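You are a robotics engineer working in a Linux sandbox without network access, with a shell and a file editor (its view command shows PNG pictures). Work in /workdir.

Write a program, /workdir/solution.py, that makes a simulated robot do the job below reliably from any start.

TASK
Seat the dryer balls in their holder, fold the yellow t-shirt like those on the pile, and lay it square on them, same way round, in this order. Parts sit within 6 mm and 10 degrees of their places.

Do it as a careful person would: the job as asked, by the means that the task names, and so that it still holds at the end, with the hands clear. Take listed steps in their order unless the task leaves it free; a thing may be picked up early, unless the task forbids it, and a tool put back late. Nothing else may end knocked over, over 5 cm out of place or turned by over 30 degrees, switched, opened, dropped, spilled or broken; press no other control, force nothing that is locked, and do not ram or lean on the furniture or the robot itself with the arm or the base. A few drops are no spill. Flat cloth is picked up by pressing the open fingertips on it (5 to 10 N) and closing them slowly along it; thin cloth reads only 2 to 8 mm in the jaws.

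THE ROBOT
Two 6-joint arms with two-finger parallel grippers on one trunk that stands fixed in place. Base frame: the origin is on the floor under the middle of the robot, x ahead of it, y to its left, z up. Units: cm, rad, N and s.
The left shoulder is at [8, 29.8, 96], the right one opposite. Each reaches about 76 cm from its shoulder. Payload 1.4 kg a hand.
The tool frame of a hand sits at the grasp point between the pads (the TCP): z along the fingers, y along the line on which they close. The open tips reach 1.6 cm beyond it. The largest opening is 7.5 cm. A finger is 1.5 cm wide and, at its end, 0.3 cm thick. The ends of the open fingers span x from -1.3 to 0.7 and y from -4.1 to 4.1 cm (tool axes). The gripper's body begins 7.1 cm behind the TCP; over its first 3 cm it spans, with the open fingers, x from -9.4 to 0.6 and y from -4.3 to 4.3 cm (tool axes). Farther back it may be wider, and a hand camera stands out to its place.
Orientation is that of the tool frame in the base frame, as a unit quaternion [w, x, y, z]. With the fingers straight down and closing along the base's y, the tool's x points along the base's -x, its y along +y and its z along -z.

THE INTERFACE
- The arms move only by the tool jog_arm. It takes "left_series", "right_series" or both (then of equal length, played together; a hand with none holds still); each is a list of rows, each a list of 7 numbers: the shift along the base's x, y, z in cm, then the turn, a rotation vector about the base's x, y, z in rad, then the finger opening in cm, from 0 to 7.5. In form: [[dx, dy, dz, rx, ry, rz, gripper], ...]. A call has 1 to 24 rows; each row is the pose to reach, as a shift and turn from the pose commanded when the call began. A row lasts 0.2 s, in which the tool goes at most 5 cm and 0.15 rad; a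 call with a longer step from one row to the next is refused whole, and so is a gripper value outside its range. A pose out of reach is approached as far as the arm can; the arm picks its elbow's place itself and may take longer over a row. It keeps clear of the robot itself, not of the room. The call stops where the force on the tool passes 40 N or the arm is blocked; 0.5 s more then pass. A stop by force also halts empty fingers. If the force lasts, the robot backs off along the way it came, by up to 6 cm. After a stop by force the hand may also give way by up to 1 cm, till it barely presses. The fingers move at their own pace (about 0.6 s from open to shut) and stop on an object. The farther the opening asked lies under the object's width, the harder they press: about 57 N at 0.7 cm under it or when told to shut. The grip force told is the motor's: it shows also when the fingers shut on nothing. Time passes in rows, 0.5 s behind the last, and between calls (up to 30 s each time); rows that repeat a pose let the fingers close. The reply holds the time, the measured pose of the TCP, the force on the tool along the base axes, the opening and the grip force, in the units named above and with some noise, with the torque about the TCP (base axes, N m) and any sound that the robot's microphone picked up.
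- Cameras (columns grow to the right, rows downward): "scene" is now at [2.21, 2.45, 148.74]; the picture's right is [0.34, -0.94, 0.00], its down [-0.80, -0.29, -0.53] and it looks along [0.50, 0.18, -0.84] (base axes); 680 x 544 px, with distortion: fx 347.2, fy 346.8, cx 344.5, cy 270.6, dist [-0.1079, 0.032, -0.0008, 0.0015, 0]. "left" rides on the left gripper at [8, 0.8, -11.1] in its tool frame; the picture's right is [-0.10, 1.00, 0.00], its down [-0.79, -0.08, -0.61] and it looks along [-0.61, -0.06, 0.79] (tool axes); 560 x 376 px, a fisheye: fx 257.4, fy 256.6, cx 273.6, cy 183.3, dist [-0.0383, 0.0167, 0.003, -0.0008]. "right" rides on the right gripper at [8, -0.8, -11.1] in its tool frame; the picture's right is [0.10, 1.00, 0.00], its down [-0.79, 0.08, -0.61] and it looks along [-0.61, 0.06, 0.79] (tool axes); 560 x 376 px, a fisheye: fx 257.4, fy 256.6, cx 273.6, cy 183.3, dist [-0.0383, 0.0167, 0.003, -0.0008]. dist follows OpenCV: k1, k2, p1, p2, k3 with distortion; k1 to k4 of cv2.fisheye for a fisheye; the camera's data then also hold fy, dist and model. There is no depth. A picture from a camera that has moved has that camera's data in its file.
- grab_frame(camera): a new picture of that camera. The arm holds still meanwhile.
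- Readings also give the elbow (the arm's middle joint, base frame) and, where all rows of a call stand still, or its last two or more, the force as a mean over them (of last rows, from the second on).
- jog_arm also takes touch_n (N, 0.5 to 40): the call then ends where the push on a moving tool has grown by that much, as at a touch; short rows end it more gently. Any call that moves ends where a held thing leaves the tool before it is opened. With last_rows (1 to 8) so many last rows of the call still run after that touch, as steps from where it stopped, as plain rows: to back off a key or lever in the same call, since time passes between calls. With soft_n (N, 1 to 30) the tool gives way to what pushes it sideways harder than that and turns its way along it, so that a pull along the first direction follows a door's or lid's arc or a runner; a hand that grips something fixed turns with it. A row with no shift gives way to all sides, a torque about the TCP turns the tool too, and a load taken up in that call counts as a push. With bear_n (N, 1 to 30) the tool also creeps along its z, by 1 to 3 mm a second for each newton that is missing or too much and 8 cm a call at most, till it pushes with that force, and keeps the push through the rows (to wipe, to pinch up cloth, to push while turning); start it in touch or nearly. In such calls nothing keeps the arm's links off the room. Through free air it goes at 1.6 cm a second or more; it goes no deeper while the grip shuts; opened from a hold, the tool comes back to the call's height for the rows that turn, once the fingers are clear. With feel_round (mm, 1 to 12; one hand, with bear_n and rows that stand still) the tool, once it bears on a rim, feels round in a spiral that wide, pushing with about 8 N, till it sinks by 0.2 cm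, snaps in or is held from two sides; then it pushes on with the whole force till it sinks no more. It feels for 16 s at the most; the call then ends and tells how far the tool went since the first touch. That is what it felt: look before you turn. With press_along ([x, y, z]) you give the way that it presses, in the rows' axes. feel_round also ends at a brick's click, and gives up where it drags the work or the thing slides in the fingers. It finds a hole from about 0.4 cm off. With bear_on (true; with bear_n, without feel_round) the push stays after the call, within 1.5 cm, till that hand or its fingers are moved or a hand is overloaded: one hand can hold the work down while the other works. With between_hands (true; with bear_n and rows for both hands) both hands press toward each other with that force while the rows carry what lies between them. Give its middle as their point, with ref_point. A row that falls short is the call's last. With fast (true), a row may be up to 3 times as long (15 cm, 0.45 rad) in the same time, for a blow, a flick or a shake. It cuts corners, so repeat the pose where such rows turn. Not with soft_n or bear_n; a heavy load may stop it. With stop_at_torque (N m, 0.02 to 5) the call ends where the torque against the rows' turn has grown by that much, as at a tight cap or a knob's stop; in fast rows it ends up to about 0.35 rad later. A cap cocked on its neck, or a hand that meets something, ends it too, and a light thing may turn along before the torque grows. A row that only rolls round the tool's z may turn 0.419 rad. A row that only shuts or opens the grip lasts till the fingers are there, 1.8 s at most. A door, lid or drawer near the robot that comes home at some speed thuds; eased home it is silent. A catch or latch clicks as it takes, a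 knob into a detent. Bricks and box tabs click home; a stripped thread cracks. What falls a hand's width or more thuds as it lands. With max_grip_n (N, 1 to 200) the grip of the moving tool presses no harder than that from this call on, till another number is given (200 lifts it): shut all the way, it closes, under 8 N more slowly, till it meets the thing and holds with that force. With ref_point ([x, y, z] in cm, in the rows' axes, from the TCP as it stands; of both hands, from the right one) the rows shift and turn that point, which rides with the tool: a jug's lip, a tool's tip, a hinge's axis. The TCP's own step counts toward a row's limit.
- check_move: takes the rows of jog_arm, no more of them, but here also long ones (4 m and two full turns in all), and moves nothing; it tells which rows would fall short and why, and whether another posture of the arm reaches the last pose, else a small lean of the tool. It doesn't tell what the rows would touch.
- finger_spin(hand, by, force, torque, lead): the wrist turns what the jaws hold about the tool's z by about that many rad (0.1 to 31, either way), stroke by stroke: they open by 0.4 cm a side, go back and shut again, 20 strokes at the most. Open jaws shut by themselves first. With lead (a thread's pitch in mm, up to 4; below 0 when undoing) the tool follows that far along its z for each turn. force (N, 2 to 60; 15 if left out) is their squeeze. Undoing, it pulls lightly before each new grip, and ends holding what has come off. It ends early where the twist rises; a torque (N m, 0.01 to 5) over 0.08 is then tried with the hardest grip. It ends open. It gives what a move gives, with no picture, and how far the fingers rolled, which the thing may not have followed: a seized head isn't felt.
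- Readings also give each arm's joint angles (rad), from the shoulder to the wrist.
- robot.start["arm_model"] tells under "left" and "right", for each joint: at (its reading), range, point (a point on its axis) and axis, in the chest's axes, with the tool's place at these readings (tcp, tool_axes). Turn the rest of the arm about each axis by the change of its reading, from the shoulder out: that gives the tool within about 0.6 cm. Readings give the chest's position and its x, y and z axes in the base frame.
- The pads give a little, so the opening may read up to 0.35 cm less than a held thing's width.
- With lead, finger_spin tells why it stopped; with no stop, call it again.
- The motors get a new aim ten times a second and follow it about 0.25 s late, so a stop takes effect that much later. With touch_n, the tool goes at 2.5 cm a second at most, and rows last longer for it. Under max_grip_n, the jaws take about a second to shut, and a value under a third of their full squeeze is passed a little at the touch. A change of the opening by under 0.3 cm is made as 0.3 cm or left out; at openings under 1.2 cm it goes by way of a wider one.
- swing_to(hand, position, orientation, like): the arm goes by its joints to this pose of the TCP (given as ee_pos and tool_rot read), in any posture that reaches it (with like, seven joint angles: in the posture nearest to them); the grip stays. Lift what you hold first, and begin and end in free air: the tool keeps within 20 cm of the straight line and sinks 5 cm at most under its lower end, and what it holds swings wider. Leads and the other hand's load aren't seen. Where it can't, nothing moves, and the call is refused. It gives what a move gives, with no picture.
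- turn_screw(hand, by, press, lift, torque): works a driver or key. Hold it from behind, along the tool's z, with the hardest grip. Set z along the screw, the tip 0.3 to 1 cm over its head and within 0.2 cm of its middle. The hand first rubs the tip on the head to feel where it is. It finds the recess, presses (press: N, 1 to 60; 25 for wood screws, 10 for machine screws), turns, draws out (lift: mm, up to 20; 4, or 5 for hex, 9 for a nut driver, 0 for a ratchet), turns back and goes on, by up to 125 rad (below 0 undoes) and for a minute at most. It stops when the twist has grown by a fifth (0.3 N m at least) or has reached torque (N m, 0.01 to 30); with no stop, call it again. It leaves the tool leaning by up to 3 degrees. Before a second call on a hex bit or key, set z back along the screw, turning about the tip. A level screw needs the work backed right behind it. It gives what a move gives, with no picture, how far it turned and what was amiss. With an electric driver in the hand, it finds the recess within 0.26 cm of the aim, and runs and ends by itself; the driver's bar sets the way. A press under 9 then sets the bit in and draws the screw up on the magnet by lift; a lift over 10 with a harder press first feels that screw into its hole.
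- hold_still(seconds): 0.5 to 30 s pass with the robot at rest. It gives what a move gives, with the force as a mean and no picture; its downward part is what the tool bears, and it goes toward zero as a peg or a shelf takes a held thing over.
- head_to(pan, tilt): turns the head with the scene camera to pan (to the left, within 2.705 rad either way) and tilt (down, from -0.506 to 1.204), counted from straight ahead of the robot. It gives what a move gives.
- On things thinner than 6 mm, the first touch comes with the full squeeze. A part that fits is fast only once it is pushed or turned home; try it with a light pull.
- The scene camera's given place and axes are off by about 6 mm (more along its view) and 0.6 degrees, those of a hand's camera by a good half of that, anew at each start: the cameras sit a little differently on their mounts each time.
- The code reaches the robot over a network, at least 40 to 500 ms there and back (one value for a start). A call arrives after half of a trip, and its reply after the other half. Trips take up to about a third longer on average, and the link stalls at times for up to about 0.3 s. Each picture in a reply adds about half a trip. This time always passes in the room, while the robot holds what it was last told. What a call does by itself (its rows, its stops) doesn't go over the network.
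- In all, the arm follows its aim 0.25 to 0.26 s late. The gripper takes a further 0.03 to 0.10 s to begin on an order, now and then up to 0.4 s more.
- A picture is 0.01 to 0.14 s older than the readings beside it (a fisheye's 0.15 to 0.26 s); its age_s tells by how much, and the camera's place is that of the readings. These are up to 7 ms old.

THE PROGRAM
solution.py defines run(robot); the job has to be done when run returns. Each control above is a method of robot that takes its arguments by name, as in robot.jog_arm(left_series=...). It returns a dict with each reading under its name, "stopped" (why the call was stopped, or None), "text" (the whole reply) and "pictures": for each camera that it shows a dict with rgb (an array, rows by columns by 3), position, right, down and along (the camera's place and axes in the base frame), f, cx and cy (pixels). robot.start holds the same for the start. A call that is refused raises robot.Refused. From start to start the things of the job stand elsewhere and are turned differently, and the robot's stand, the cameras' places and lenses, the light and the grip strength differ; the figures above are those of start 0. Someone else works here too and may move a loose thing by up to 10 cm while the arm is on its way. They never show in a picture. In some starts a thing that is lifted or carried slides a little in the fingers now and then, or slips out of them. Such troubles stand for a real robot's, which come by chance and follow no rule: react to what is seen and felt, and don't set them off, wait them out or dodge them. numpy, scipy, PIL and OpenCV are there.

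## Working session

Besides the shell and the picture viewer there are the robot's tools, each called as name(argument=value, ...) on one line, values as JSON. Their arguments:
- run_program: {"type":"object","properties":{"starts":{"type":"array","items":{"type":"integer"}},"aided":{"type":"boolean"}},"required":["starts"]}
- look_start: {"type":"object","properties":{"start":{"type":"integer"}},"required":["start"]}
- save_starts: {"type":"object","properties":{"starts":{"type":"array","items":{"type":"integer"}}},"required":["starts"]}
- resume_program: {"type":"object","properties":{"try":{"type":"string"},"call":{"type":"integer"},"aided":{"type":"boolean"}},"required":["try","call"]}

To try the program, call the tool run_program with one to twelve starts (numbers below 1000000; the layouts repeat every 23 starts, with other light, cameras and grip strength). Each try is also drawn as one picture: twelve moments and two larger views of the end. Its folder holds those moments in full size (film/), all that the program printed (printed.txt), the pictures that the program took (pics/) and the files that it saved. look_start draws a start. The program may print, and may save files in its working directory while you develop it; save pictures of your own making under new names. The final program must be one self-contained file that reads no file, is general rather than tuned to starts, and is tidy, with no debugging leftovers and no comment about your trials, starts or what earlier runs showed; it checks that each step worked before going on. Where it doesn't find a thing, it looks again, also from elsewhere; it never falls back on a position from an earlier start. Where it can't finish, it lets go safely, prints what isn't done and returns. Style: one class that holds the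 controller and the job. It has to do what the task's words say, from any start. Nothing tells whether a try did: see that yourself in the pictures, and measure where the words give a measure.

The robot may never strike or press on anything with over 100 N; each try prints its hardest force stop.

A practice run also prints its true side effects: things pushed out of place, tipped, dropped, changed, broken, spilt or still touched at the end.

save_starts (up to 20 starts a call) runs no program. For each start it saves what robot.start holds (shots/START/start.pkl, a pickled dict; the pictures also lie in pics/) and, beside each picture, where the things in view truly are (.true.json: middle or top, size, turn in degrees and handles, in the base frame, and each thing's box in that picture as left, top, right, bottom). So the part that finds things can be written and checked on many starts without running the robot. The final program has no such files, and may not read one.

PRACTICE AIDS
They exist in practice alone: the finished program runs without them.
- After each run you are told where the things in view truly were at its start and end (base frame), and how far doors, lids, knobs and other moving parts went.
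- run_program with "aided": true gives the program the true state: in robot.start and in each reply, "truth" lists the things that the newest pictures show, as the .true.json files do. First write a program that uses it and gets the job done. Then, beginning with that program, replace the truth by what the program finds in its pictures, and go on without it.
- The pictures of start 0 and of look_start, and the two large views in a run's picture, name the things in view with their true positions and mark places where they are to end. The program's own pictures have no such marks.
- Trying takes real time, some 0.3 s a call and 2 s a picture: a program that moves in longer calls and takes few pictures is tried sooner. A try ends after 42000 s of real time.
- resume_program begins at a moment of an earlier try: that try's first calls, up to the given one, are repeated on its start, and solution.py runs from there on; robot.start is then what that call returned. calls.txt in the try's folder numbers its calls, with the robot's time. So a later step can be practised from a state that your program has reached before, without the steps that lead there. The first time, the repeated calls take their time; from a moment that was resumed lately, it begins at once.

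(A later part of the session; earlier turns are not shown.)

View /tmp/a.png

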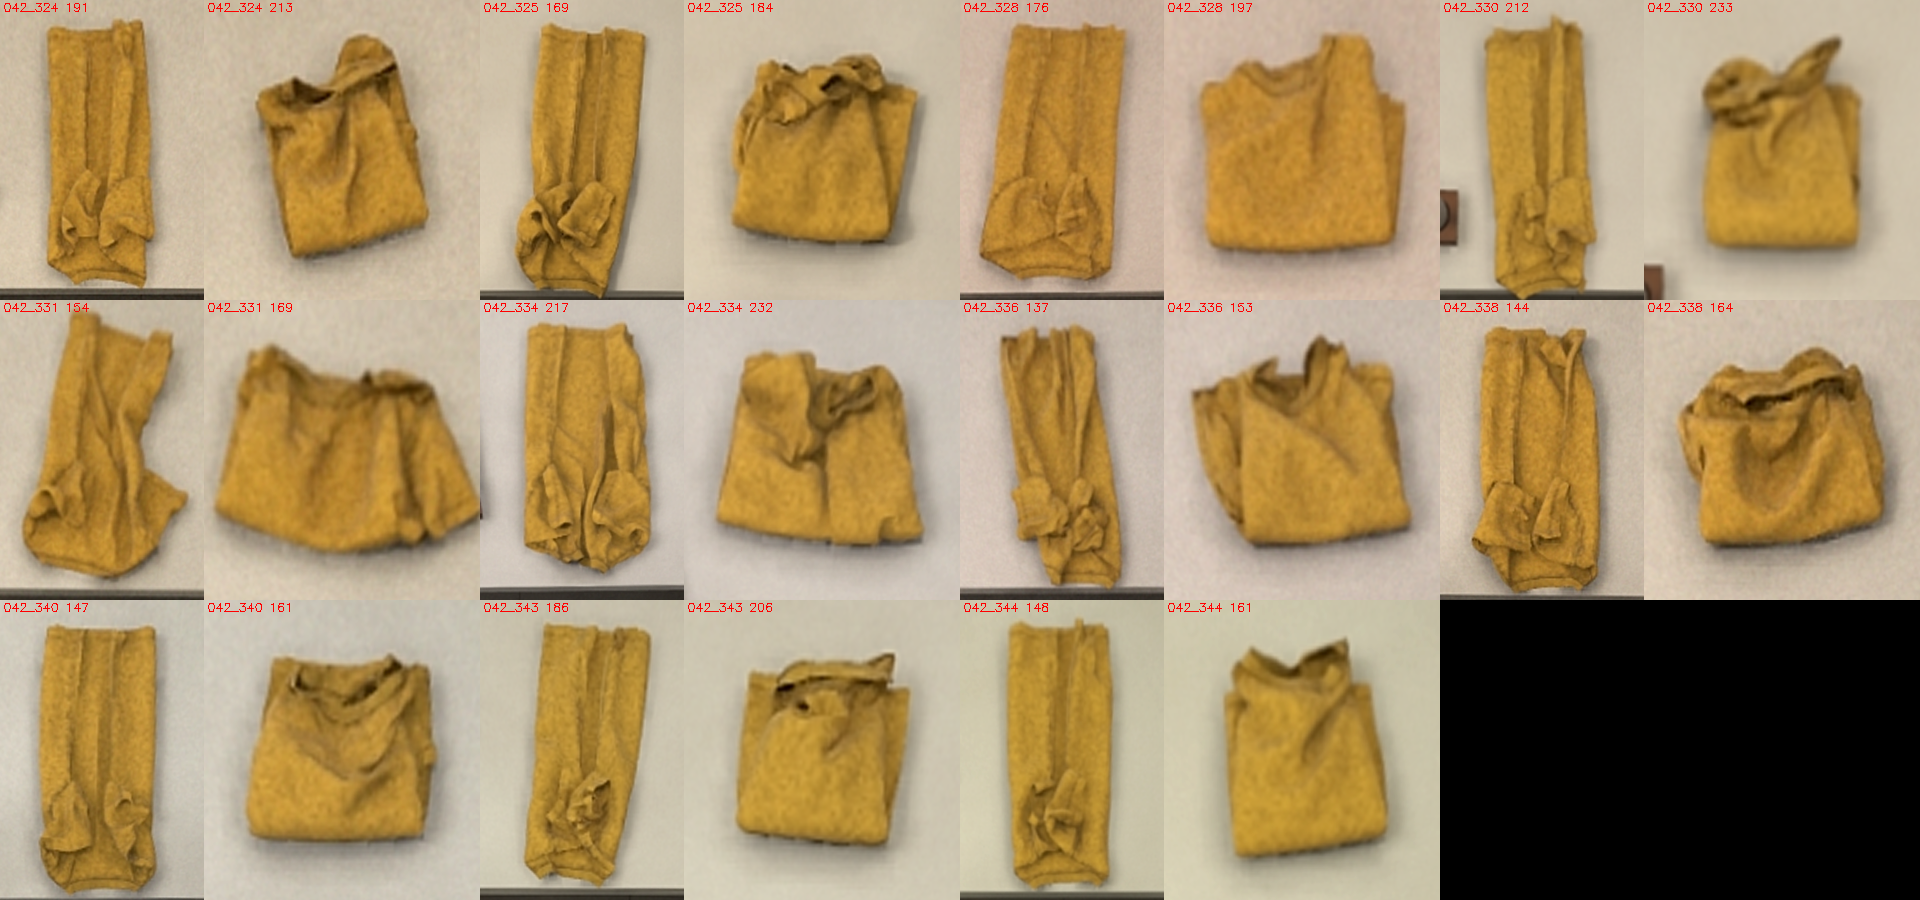

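```bash
cd /workdir; cat dev/log.sh; for d in runs/042_start*; do echo == $d; grep -E 'SIDE|fold edge|edges|body|axis' $d/log.txt | cut -c1-230; done
```

```text
#!/bin/bash
# log.sh run pattern
for d in /workdir/runs/$1*; do echo "== $(basename $d)"; sed 's/np.float64//g; s/array//g; s/  */ /g' $d/log.txt | grep -E "$2" | cut -c1-${W:-170}; done
== runs/042_start324
  axis [65.8 -9. ] 183.4 L 38.38 [(2, 13.5, 14.5), (8, 13.3, 14.4), (14, 13.9, 14.2), (20, 14.3, 14.0), (26, 16.4, 16.9), (31, 16.8, 18.9)]
  body [65.8 -9.7] 181.4 misfit 0.27 38.25
  axis [65.8 -9. ] 183.4 L 38.38 [(2, 13.5, 14.5), (8, 13.3, 14.4), (14, 13.9, 14.2), (20, 14.3, 14.0), (26, 16.4, 16.9), (31, 16.8, 18.9)]
  body [65.8 -9.7] 181.4 misfit 0.27 38.25
SIDE left left 3.72 12.58 3.12 r 62.08
SIDE left right 26.48 14.73 4.29 r 47.67
  fold edge [3.3, 8.8, 8.8, 8.9, 9.0, 0.0, 8.8, 8.9, 9.3, 9.4, 9.4]
  edges [9.6, 9.2, 9.3, 9.4, 9.4, 9.3, 9.2, 9.1, 9.2, 9.5, 9.5] [12.7, 12.7, 12.9, 17.6]
  axis [ 67.  -11.1] 177.5 L 38.45 [(2, 10.8, 11.3), (8, 10.2, 11.9), (14, 9.9, 12.2), (20, 9.5, 12.9), (26, 8.8, 17.9), (31, 8.6, 18.3)]
  body [67.  -8.3] 180.5 misfit 0.25 38.81
  axis [67.6 -4.7] 180.12 L 37.96 [(2, 10.7, 11.3), (8, 10.5, 11.9), (14, 10.3, 12.3), (20, 9.9, 14.9), (26, 9.1, 20.7), (31, 9.3, 16.3)]
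  body [67.6 -2. ] 183.12 misfit 0.22 38.81
SIDE right right 2.44 12.5 3.2 r 61.75
SIDE right left 28.59 18.29 1.98 r 61.96
  fold edge [2.3, 7.1, 7.3, 7.5, 7.2, 7.1, 7.6, 7.8, 7.5, 6.7, 7.0]
  edges [7.3, 7.3, 7.5, 7.6, 7.6, 7.5, 7.8, 8.4, 8.7, 7.8, 7.5] [6.7, 6.7, 6.8, 6.7]
  axis [68.9 -2.1] 186.38 L 38.78 [(2, 7.1, 6.9), (8, 7.4, 6.7), (14, 7.9, 6.6), (20, 7.9, 6.2), (26, 8.2, 6.3), (31, 8.7, 6.8)]
  axis [70.2 -2.4] 182.84 L 37.86 [(2, 6.9, 6.8), (8, 7.2, 7.0), (14, 7.3, 7.2), (20, 7.4, 6.7), (26, 8.1, 6.9), (31, 8.6, 6.9)]
== runs/042_start325
  axis [67.  -1.8] 178.03 L 38.53 [(2, 14.3, 14.5), (8, 13.7, 14.7), (14, 13.9, 14.7), (20, 14.1, 14.8), (26, 17.7, 21.6), (31, 18.3, 22.1)]
  body [67.  -2.1] 178.53 misfit 0.26 38.81
  axis [67.  -1.8] 178.03 L 38.53 [(2, 14.3, 14.5), (8, 13.7, 14.7), (14, 13.9, 14.7), (20, 14.1, 14.8), (26, 17.7, 21.6), (31, 18.3, 22.1)]
  body [67.  -2.1] 178.53 misfit 0.26 38.81
SIDE left left 2.31 13.28 2.42 r 61.92
SIDE left right 27.01 17.05 2.78 r 57.12
  fold edge [6.7, 7.2, 7.6, 7.7, 7.8, 7.6, 0.0, 8.1, 8.3, 8.6, 8.6]
  edges [8.3, 8.4, 8.5, 8.5, 8.4, 8.1, 7.4, 8.7, 9.0, 9.3, 9.3] [12.9, 13.1, 13.2, 17.2]
  axis [68.5 -4.5] 173.49 L 39.22 [(2, 10.4, 10.9), (8, 10.1, 11.6), (14, 9.6, 12.1), (20, 9.0, 16.4), (26, 7.5, 21.5), (31, 8.7, 18.3)]
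  body [68.5 -1.2] 177.99 misfit 0.33 38.81
SIDE right right 2.28 12.72 2.98 r 61.96
SIDE right left 28.6 21.25 0.05 r 61.19
  fold edge [6.3, 7.2, 7.5, 7.2, 6.9, 6.7, 6.6, 6.1, 6.0, 5.7, 5.3]
  edges [7.9, 7.6, 7.6, 7.3, 7.2, 6.9, 6.4, 5.7, 5.2, 4.9, 4.4] [7.3, 8.1, 8.2, 9.9]
  axis [70.1 -1.5] 174.95 L 38.49 [(2, 7.4, 7.8), (8, 7.7, 7.8), (14, 7.6, 7.8), (20, 7.4, 7.7), (26, 7.5, 7.0), (31, 8.4, 6.5)]
== runs/042_start328
  axis [63.3 -5. ] 179.72 L 37.36 [(2, 14.2, 14.4), (8, 14.0, 14.2), (14, 14.1, 14.3), (20, 14.5, 14.3), (26, 18.1, 20.3), (31, 18.7, 18.3)]
  body [63.3 -5. ] 179.72 misfit 0.26 38.25
  axis [63.3 -5. ] 179.72 L 37.36 [(2, 14.2, 14.4), (8, 14.0, 14.2), (14, 14.1, 14.3), (20, 14.5, 14.3), (26, 18.1, 20.3), (31, 18.7, 18.3)]
  body [63.3 -5. ] 179.72 misfit 0.26 38.25
SIDE left left 1.76 12.6 3.1 r 59.94
SIDE left right 26.78 16.87 2.9 r 51.96
  fold edge [7.4, 7.6, 8.0, 8.3, 8.7, 8.9, 9.7, 10.5, 10.9, 11.1, 11.0]
  edges [7.6, 7.8, 8.4, 8.9, 9.3, 9.5, 9.9, 10.9, 11.1, 11.3, 11.0] [14.2, 13.6, 13.5, 16.7]
  axis [64.4 -8.5] 171.92 L 37.39 [(2, 10.6, 11.0), (8, 10.2, 11.4), (14, 10.6, 12.1), (20, 10.3, 17.0), (26, 10.1, 20.7), (31, 10.6, 16.3)]
  body [64.7 -5.7] 175.92 misfit 0.24 37.69
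SIDE right right 1.07 12.23 3.47 r 58.1
SIDE right left 27.39 19.93 0.91 r 61.42
  fold edge [9.2, 9.4, 9.3, 9.2, 9.1, 9.1, 9.0, 8.7, 8.7, 8.6, 8.6]
  edges [9.1, 9.3, 9.3, 9.5, 9.4, 9.1, 9.1, 8.9, 9.0, 8.9, 8.7] [7.3, 7.9, 8.3, 9.1]
  axis [65.9 -7.2] 175.46 L 37.84 [(2, 8.4, 7.8), (8, 9.1, 8.0), (14, 9.5, 8.2), (20, 9.5, 7.9), (26, 9.7, 7.5), (31, 10.2, 7.8)]
  axis [59.6 -6.6] 175.56 L 37.83 [(2, 8.2, 8.1), (8, 8.8, 8.2), (14, 9.3, 8.4), (20, 9.5, 8.4), (26, 9.8, 8.3), (31, 10.2, 8.5)]
  axis [64.3 -6.8] 176.28 L 36.65 [(2, 8.5, 7.9), (8, 9.0, 7.9), (14, 9.5, 7.6), (20, 9.6, 8.0), (26, 10.3, 8.0), (31, 10.8, 8.3)]
== runs/042_start330
  axis [ 62.2 -17.5] 186.33 L 38.3 [(2, 14.3, 14.5), (8, 14.3, 14.4), (14, 14.4, 14.8), (20, 14.2, 15.1), (26, 20.2, 17.4), (31, 20.6, 18.7)]
  body [ 62.1 -18. ] 185.33 misfit 0.43 38.81
  axis [ 60.9 -19.6] 169.42 L 34.63 [(2, 12.3, 14.8), (8, 14.3, 16.1), (14, 13.0, 17.8), (20, 11.5, 23.6), (26, 13.7, 24.2), (31, 15.2, 19.4)]
  body [ 60.6 -19.1] 181.42 misfit 0.51 38.81
  axis [ 60.9 -18.7] 174.13 L 37.63 [(2, 14.1, 14.5), (8, 14.4, 15.5), (14, 13.4, 16.5), (20, 12.6, 20.2), (26, 16.3, 25.3), (31, 17.8, 21.3)]
  body [ 60.9 -18.2] 181.63 misfit 0.4 38.81
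  axis [ 60.9 -18.7] 174.13 L 37.63 [(2, 14.1, 14.5), (8, 14.4, 15.5), (14, 13.4, 16.5), (20, 12.6, 20.2), (26, 16.3, 25.3), (31, 17.8, 21.3)]
  body [ 60.9 -18.2] 181.63 misfit 0.4 38.81
SIDE left left 3.27 13.52 2.18 r 61.91
SIDE left right 28.7 19.84 0.97 r 40.05
  fold edge [0.9, 7.2, 7.3, 7.2, 7.2, 7.1, 7.0, 7.2, 7.1, 7.7, 8.4]
  edges [7.1, 7.6, 7.5, 7.6, 7.5, 7.4, 7.1, 7.1, 7.3, 7.5, 8.2] [14.2, 13.9, 14.3, 19.3]
  axis [ 61.5 -22. ] 174.28 L 38.06 [(2, 10.6, 10.6), (8, 10.5, 11.3), (14, 9.7, 12.3), (20, 8.8, 14.9), (26, 7.7, 21.3), (31, 7.3, 17.6)]
  body [ 61.5 -18.5] 179.78 misfit 0.23 38.81
  axis [62.8 -8.6] 177.82 L 38.48 [(2, 10.5, 10.5), (8, 10.5, 11.5), (14, 10.3, 12.2), (20, 9.5, 13.4), (26, 8.7, 21.4), (31, 8.4, 17.6)]
  body [62.4 -5. ] 183.82 misfit 0.22 38.81
SIDE right right 1.45 12.35 3.35 r 57.2
SIDE right left 29.51 18.3 1.97 r 61.99
  fold edge [7.7, 7.6, 7.8, 7.5, 7.3, 7.0, 7.0, 7.1, 7.3, 6.0, 5.7]
  edges [7.9, 7.9, 7.8, 7.6, 7.4, 7.3, 7.5, 7.5, 7.5, 7.4, 5.7] [6.0, 6.4, 6.6, 6.9]
  axis [64.1 -6. ] 182.59 L 39.34 [(2, 7.0, 6.7), (8, 7.2, 6.8), (14, 7.5, 6.8), (20, 7.3, 6.5), (26, 7.1, 6.8), (31, 7.3, 7.0)]
  axis [65.6 -5.9] 183.44 L 39.0 [(2, 7.1, 6.6), (8, 7.4, 6.5), (14, 7.6, 6.5), (20, 7.5, 6.4), (26, 7.2, 6.8), (31, 7.4, 6.9)]
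  axis [65.5 -5.9] 183.67 L 39.56 [(2, 7.1, 6.6), (8, 7.5, 6.6), (14, 7.6, 6.5), (20, 7.6, 6.5), (26, 7.4, 6.7), (31, 7.5, 7.0)]
== runs/042_start331
  axis [67.  -7.6] 188.1 L 35.16 [(2, 15.1, 13.4), (8, 16.4, 12.8), (14, 17.4, 11.7), (20, 20.3, 10.7), (26, 23.2, 14.4), (31, 20.4, 16.3)]
  body [67.  -7.1] 178.6 misfit 0.19 38.81
  axis [67.  -7.6] 188.1 L 35.16 [(2, 15.1, 13.4), (8, 16.4, 12.8), (14, 17.4, 11.7), (20, 20.3, 10.7), (26, 23.2, 14.4), (31, 20.4, 16.3)]
  body [67.  -7.1] 178.6 misfit 0.19 38.81
SIDE left left 4.31 12.64 3.06 r 62.0
SIDE left right 28.01 16.46 3.16 r 52.11
  fold edge [2.3, 6.3, 6.8, 7.3, 7.8, 8.2, 8.5, 9.1, 10.3, 10.3, 9.8]
  edges [6.5, 7.6, 7.9, 8.3, 8.4, 8.7, 9.0, 9.7, 10.2, 10.2, 9.8] [15.5, 14.9, 13.9, 20.6]
  axis [ 67.3 -11.5] 178.46 L 35.66 [(2, 10.7, 11.2), (8, 12.1, 10.7), (14, 12.7, 10.0), (20, 13.2, 9.6), (26, 13.8, 14.6), (31, 14.5, 16.3)]
  body [67.9 -9.4] 171.96 misfit 0.28 37.12
SIDE right right 1.22 12.06 3.64 r 59.65
SIDE right left 26.8 16.89 2.89 r 61.93
  fold edge [6.0, 6.5, 6.5, 6.2, 5.9, 0.0, 8.6, 8.8, 7.6, 7.6, 7.4]
  edges [6.2, 5.9, 5.7, 5.3, 5.0, 4.4, 9.3, 10.0, 7.8, 7.0, 6.5] [9.0, 9.4, 9.1, 8.9]
  axis [68.  -7.7] 174.22 L 36.63 [(2, 7.4, 7.9), (8, 8.0, 7.3), (14, 8.2, 6.3), (20, 7.9, 7.9), (26, 7.7, 11.1), (31, 8.4, 7.6)]
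  axis [74.6 -9.5] 171.36 L 35.88 [(2, 7.4, 7.8), (8, 8.1, 7.1), (14, 8.3, 5.3), (20, 8.1, 9.1), (26, 9.2, 12.2), (31, 9.7, 10.1)]
== runs/042_start332
  axis [63.5 10.7] 181.02 L 37.21 [(2, 14.0, 14.6), (8, 13.7, 14.3), (14, 13.8, 14.2), (20, 13.9, 14.3), (26, 16.6, 17.6), (31, 17.7, 18.9)]
  body [63.5 10.5] 181.52 misfit 0.31 38.25
  axis [63.5 10.7] 181.02 L 37.21 [(2, 14.0, 14.6), (8, 13.7, 14.3), (14, 13.8, 14.2), (20, 13.9, 14.3), (26, 16.6, 17.6), (31, 17.7, 18.9)]
  body [63.5 10.5] 181.52 misfit 0.31 38.25
SIDE right right 2.48 12.86 2.84 r 61.89
SIDE right left 29.2 16.96 2.84 r 47.05
  fold edge [2.3, 5.6, 5.9, 0.0, 6.8, 6.7, 0.0, 7.1, 7.3, 7.4, 7.2]
  edges [4.7, 5.5, 6.1, 6.8, 6.9, 7.2, 7.2, 7.3, 7.5, 7.5, 7.5] [13.6, 13.7, 14.0, 17.9]
  axis [64.2 15.2] 188.86 L 37.69 [(2, 9.4, 9.2), (8, 10.1, 9.2), (14, 11.0, 9.6), (20, 12.6, 9.3), (26, 16.1, 8.8), (31, 17.0, 8.1)]
  body [64.3 10.3] 181.36 misfit 0.28 38.25
  axis [64.8  9.8] 186.95 L 37.37 [(2, 9.6, 9.0), (8, 10.3, 9.3), (14, 11.5, 9.7), (20, 13.4, 9.4), (26, 16.6, 8.9), (31, 16.3, 8.5)]
  body [64.7  5.3] 179.45 misfit 0.28 37.69
SIDE left left 1.01 12.31 3.39 r 59.12
SIDE left right 27.04 15.66 3.69 r 60.27
  fold edge [7.6, 8.0, 8.3, 8.7, 8.9, 9.2, 9.6, 10.6, 11.1, 11.5, 11.5]
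  edges [8.1, 8.3, 8.8, 9.0, 9.4, 9.5, 9.9, 10.9, 11.2, 11.6, 11.8] [4.1, 5.4, 6.3, 6.4]
SIDE left right 26.78 9.46 7.72 r 55.22
  fold edge [8.2, 2.2, 0.0, 0.0, 0.0, 4.2, 6.8, 9.7, 11.5, 11.7, 10.7]
  edges [8.3, 8.9, 9.2, 9.6, 9.8, 9.9, 10.1, 10.5, 11.4, 11.8, 11.6] [4.1, 5.4, 6.1, 5.6]
== runs/042_start334
  axis [ 61.4 -14.3] 181.72 L 36.59 [(2, 13.6, 14.0), (8, 13.8, 13.3), (14, 14.2, 12.9), (20, 17.2, 11.9), (26, 19.9, 11.7), (31, 17.2, 12.3)]
  body [ 61.4 -14.9] 175.72 misfit 0.33 37.12
  axis [ 61.4 -14.3] 181.72 L 36.59 [(2, 13.6, 14.0), (8, 13.8, 13.3), (14, 14.2, 12.9), (20, 17.2, 11.9), (26, 19.9, 11.7), (31, 17.2, 12.3)]
  body [ 61.4 -14.9] 175.72 misfit 0.33 37.12
SIDE left left 3.17 12.69 3.01 r 62.08
SIDE left right 30.03 15.1 4.05 r 41.92
  fold edge [2.9, 7.9, 8.3, 8.5, 8.6, 8.5, 0.0, 8.5, 8.8, 9.1, 8.6]
  edges [10.0, 9.7, 9.7, 9.5, 9.2, 9.0, 8.7, 8.7, 9.1, 9.3, 8.7] [13.2, 13.1, 12.6, 14.4]
  axis [ 62.1 -16.6] 175.89 L 35.85 [(2, 11.7, 11.6), (8, 11.4, 11.4), (14, 11.1, 11.4), (20, 10.7, 10.9), (26, 10.4, 11.7), (31, 11.0, 12.8)]
  body [ 62.6 -14.4] 172.39 misfit 0.23 38.81
  axis [ 62.5 -12.2] 177.95 L 35.32 [(2, 11.5, 11.5), (8, 11.3, 11.8), (14, 11.3, 11.7), (20, 10.9, 11.4), (26, 10.6, 12.0), (31, 11.1, 12.9)]
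  body [62.5 -9.9] 179.95 misfit 0.26 37.12
SIDE right right 1.49 12.27 3.43 r 55.55
SIDE right left 26.49 11.89 6.13 r 59.86
  fold edge [7.6, 7.8, 8.6, 8.4, 2.6, 0.0, 0.0, 9.6, 10.0, 10.0, 9.6]
  edges [7.9, 8.9, 9.3, 9.3, 9.3, 9.5, 10.1, 10.3, 10.5, 10.7, 10.1] [7.1, 7.5, 7.7, 8.9]
  axis [63.6 -9.9] 181.67 L 36.89 [(2, 7.2, 7.7), (8, 7.6, 8.9), (14, 7.9, 8.9), (20, 8.3, 8.9), (26, 8.7, 9.6), (31, 9.8, 9.8)]
  axis [63.2 -9.8] 182.77 L 35.81 [(2, 7.2, 7.7), (8, 7.9, 9.0), (14, 8.4, 9.1), (20, 8.6, 9.0), (26, 8.5, 9.4), (31, 9.0, 9.1)]
  axis [64.  -9.8] 180.95 L 35.86 [(2, 7.2, 8.0), (8, 7.5, 9.5), (14, 7.4, 9.6), (20, 7.9, 9.7), (26, 9.2, 10.2), (31, 10.1, 10.3)]
  axis [64.  -9.9] 181.68 L 35.52 [(2, 7.3, 7.7), (8, 7.7, 9.3), (14, 8.1, 9.4), (20, 8.3, 9.4), (26, 8.5, 9.8), (31, 8.8, 9.5)]
== runs/042_start336
  axis [66.9  2.3] 179.9 L 38.35 [(2, 13.5, 13.8), (8, 14.2, 13.8), (14, 14.6, 13.8), (20, 14.8, 14.0), (26, 21.0, 21.2), (31, 20.0, 20.4)]
  body [66.9  2.6] 179.9 misfit 0.24 38.81
  axis [66.9  2.3] 179.9 L 38.35 [(2, 13.5, 13.8), (8, 14.2, 13.8), (14, 14.6, 13.8), (20, 14.8, 14.0), (26, 21.0, 21.2), (31, 20.0, 20.4)]
  body [66.9  2.6] 179.9 misfit 0.24 38.81
SIDE right right 2.45 12.85 2.85 r 61.67
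SIDE right left 28.24 20.9 0.28 r 58.19
  fold edge [4.8, 5.8, 5.8, 6.0, 6.2, 6.4, 6.4, 6.4, 6.5, 6.5, 6.5]
  edges [4.8, 5.3, 5.5, 5.9, 6.5, 6.7, 6.9, 7.1, 7.1, 7.1, 6.9] [13.0, 13.7, 13.5, 16.9]
  axis [68.6  7. ] 188.32 L 38.4 [(2, 9.2, 8.9), (8, 10.8, 8.4), (14, 11.7, 8.1), (20, 16.7, 8.1), (26, 20.1, 7.5), (31, 16.4, 7.1)]
  body [68.6  2.5] 181.32 misfit 0.36 38.25
SIDE left left 2.74 11.6 4.1 r 61.71
SIDE left right 28.36 19.39 1.26 r 61.35
  fold edge [5.7, 6.4, 6.2, 5.9, 5.9, 5.8, 0.0, 5.4, 3.5, 2.9, 2.3]
  edges [7.4, 7.3, 6.9, 6.2, 5.9, 5.6, 6.1, 5.5, 5.6, 2.4, 2.1] [6.0, 6.7, 8.2, 9.4]
  axis [69.5  3.7] 188.95 L 38.4 [(2, 6.6, 7.0), (8, 6.9, 6.6), (14, 6.8, 6.7), (20, 7.1, 6.8), (26, 7.9, 6.8), (31, 5.6, 6.5)]
== runs/042_start338
  axis [63.5 -0.9] 181.05 L 38.65 [(2, 14.2, 14.6), (8, 14.1, 14.7), (14, 14.2, 14.6), (20, 14.7, 14.7), (26, 17.8, 20.6), (31, 18.5, 21.9)]
  body [63.6 -1.2] 180.55 misfit 0.27 38.81
  axis [63.5 -0.9] 181.05 L 38.65 [(2, 14.2, 14.6), (8, 14.1, 14.7), (14, 14.2, 14.6), (20, 14.7, 14.7), (26, 17.8, 20.6), (31, 18.5, 21.9)]
  body [63.6 -1.2] 180.55 misfit 0.27 38.81
SIDE left left 1.23 13.01 2.69 r 59.07
SIDE left right 26.8 16.45 3.17 r 54.42
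  fold edge [7.2, 7.7, 7.9, 8.1, 8.2, 8.4, 8.4, 9.3, 9.9, 9.3, 6.9]
  edges [8.0, 8.5, 8.5, 8.7, 8.9, 9.0, 9.0, 9.9, 10.9, 10.5, 8.1] [14.2, 14.1, 14.0, 19.3]
  axis [65.1 -4.5] 174.54 L 38.85 [(2, 10.8, 11.2), (8, 10.9, 11.8), (14, 10.7, 12.3), (20, 10.3, 12.9), (26, 9.5, 20.4), (31, 10.9, 18.9)]
  body [65.1 -1.3] 179.04 misfit 0.3 38.81
SIDE right right 1.47 12.34 3.36 r 59.7
SIDE right left 29.14 20.4 0.6 r 59.14
  fold edge [5.8, 6.5, 7.2, 7.6, 7.8, 8.1, 8.2, 8.3, 8.3, 8.1, 8.4]
  edges [5.8, 7.2, 7.7, 8.1, 8.2, 8.4, 8.5, 8.6, 8.6, 8.4, 8.3] [8.5, 9.0, 8.8, 9.8]
  axis [66.7 -0.2] 182.79 L 37.97 [(2, 7.6, 6.8), (8, 8.4, 7.8), (14, 8.7, 8.3), (20, 9.0, 8.3), (26, 9.3, 8.0), (31, 10.9, 7.7)]
== runs/042_start340
  axis [60.8 -3.9] 180.82 L 38.31 [(2, 14.0, 14.5), (8, 13.9, 14.4), (14, 13.9, 14.5), (20, 14.4, 14.6), (26, 16.3, 19.9), (31, 17.6, 20.9)]
  body [60.7 -4.1] 180.82 misfit 0.28 38.81
  axis [60.8 -3.9] 180.82 L 38.31 [(2, 14.0, 14.5), (8, 13.9, 14.4), (14, 13.9, 14.5), (20, 14.4, 14.6), (26, 16.3, 19.9), (31, 17.6, 20.9)]
  body [60.7 -4.1] 180.82 misfit 0.28 38.81
SIDE left left 2.31 12.95 2.75 r 56.34
SIDE left right 26.49 15.09 4.05 r 49.32
  fold edge [9.0, 9.9, 10.1, 0.0, 9.6, 0.0, 0.0, 9.2, 10.6, 10.8, 10.7]
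  edges [10.4, 10.4, 10.5, 10.3, 10.3, 10.2, 9.6, 9.9, 11.5, 12.4, 11.8] [13.8, 13.6, 13.8, 20.1]
SIDE left right 30.95 10.76 6.87 r 43.21
  fold edge [10.0, 8.3, 0.0, 0.0, 0.0, 0.0, 7.7, 6.4, 7.4, 8.9, 8.9]
  edges [10.2, 10.4, 10.7, 10.7, 10.5, 10.4, 10.2, 9.7, 9.5, 9.6, 9.6] [13.8, 13.6, 13.8, 20.1]
  axis [61.3 -6. ] 177.16 L 39.02 [(2, 11.7, 12.2), (8, 11.8, 12.3), (14, 11.7, 12.7), (20, 11.0, 13.5), (26, 10.3, 19.6), (31, 9.4, 18.8)]
  body [61.2 -3.4] 181.16 misfit 0.27 38.81
SIDE right right 2.02 12.98 2.72 r 55.1
SIDE right left 26.54 18.48 1.85 r 59.89
  fold edge [7.9, 7.9, 7.4, 7.4, 7.5, 7.4, 7.2, 7.1, 7.0, 7.2, 7.5]
  edges [8.4, 8.3, 8.2, 8.2, 8.1, 7.9, 7.6, 7.3, 7.2, 7.4, 7.6] [7.8, 8.6, 9.0, 9.0]
  axis [61.5 -4. ] 179.91 L 38.35 [(2, 8.4, 7.8), (8, 8.7, 7.9), (14, 9.1, 7.9), (20, 9.1, 7.5), (26, 8.7, 7.3), (31, 8.9, 7.5)]
== runs/042_start343
  axis [66.5 -2.1] 178.55 L 37.97 [(2, 13.9, 14.4), (8, 13.9, 14.5), (14, 14.1, 14.5), (20, 14.4, 14.7), (26, 21.0, 21.2), (31, 20.1, 19.7)]
  body [66.5 -2. ] 180.05 misfit 0.19 38.81
  axis [66.5 -2.1] 178.55 L 37.97 [(2, 13.9, 14.4), (8, 13.9, 14.5), (14, 14.1, 14.5), (20, 14.4, 14.7), (26, 21.0, 21.2), (31, 20.1, 19.7)]
  body [66.5 -2. ] 180.05 misfit 0.19 38.81
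SIDE left left 1.69 12.61 3.09 r 61.92
SIDE left right 27.48 21.03 0.2 r 59.08
  fold edge [6.8, 7.4, 7.6, 7.6, 7.6, 7.6, 7.4, 7.8, 8.4, 8.8, 9.0]
  edges [7.4, 7.6, 7.8, 7.8, 7.6, 7.6, 7.6, 8.0, 8.6, 8.8, 9.0] [14.4, 13.8, 13.0, 18.6]
  axis [67.4 -5.4] 171.12 L 38.65 [(2, 10.5, 11.5), (8, 10.0, 11.9), (14, 9.3, 12.2), (20, 8.1, 16.6), (26, 7.2, 21.2), (31, 7.1, 17.3)]
  body [67.8 -2.6] 174.12 misfit 0.24 38.81
SIDE right right 1.16 12.37 3.33 r 61.31
SIDE right left 27.44 20.71 0.4 r 59.92
  fold edge [8.9, 8.9, 8.7, 8.8, 8.9, 8.8, 8.7, 8.4, 8.3, 8.3, 8.2]
  edges [8.8, 8.9, 9.1, 9.0, 9.0, 8.8, 8.7, 8.5, 8.5, 8.6, 8.5] [6.5, 6.5, 5.5, 5.3]
  axis [69.  -3.6] 174.76 L 38.63 [(2, 7.5, 7.9), (8, 7.6, 8.0), (14, 7.0, 7.9), (20, 6.3, 7.8), (26, 6.2, 7.4), (31, 6.5, 7.4)]
  axis [70.5 -3.9] 173.3 L 37.34 [(2, 7.6, 8.0), (8, 7.3, 8.3), (14, 7.2, 8.3), (20, 6.5, 8.0), (26, 6.4, 7.5), (31, 6.6, 7.4)]
  axis [70.4 -3.8] 173.7 L 37.01 [(2, 7.5, 8.0), (8, 7.3, 8.3), (14, 7.3, 8.2), (20, 6.6, 7.9), (26, 6.7, 7.4), (31, 6.8, 6.9)]
== runs/042_start344
  axis [66.1 -3.6] 178.41 L 38.4 [(2, 14.6, 14.1), (8, 14.6, 14.0), (14, 14.7, 14.2), (20, 14.9, 14.2), (26, 21.3, 21.1), (31, 21.4, 19.6)]
  body [66.2 -3.5] 177.91 misfit 0.24 38.81
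  axis [66.1 -3.6] 178.41 L 38.4 [(2, 14.6, 14.1), (8, 14.6, 14.0), (14, 14.7, 14.2), (20, 14.9, 14.2), (26, 21.3, 21.1), (31, 21.4, 19.6)]
  body [66.2 -3.5] 177.91 misfit 0.24 38.81
SIDE left left 2.46 13.02 2.68 r 61.67
SIDE left right 28.95 20.46 0.57 r 57.69
  fold edge [0.6, 7.4, 7.5, 7.6, 7.5, 7.2, 7.2, 6.9, 6.9, 6.9, 6.6]
  edges [7.7, 7.9, 7.8, 7.9, 7.6, 7.7, 7.1, 7.0, 7.1, 6.8, 6.9] [13.8, 13.8, 13.8, 18.6]
  axis [67.1 -6.7] 173.37 L 38.65 [(2, 10.7, 10.8), (8, 10.5, 11.4), (14, 10.0, 11.9), (20, 9.3, 16.6), (26, 8.2, 20.8), (31, 7.9, 17.7)]
  body [67.2 -3.5] 176.37 misfit 0.24 38.81
SIDE right right 1.64 12.65 3.05 r 60.44
SIDE right left 27.77 20.92 0.27 r 61.67
  fold edge [6.2, 6.7, 7.0, 7.2, 7.4, 7.5, 7.8, 7.9, 7.7, 7.8, 8.2]
  edges [6.3, 7.2, 7.3, 7.6, 7.5, 7.5, 7.8, 7.8, 7.5, 7.7, 7.9] [8.0, 7.6, 7.2, 6.0]
  axis [68.8 -2.5] 180.47 L 39.13 [(2, 7.1, 6.9), (8, 7.3, 7.5), (14, 7.4, 7.6), (20, 7.5, 7.2), (26, 7.1, 6.9), (31, 7.3, 6.5)]
  axis [70.2 -2.8] 181.59 L 37.53 [(2, 7.3, 7.1), (8, 7.7, 7.4), (14, 7.8, 7.2), (20, 7.8, 6.9), (26, 7.6, 6.7), (31, 7.5, 6.2)]
```

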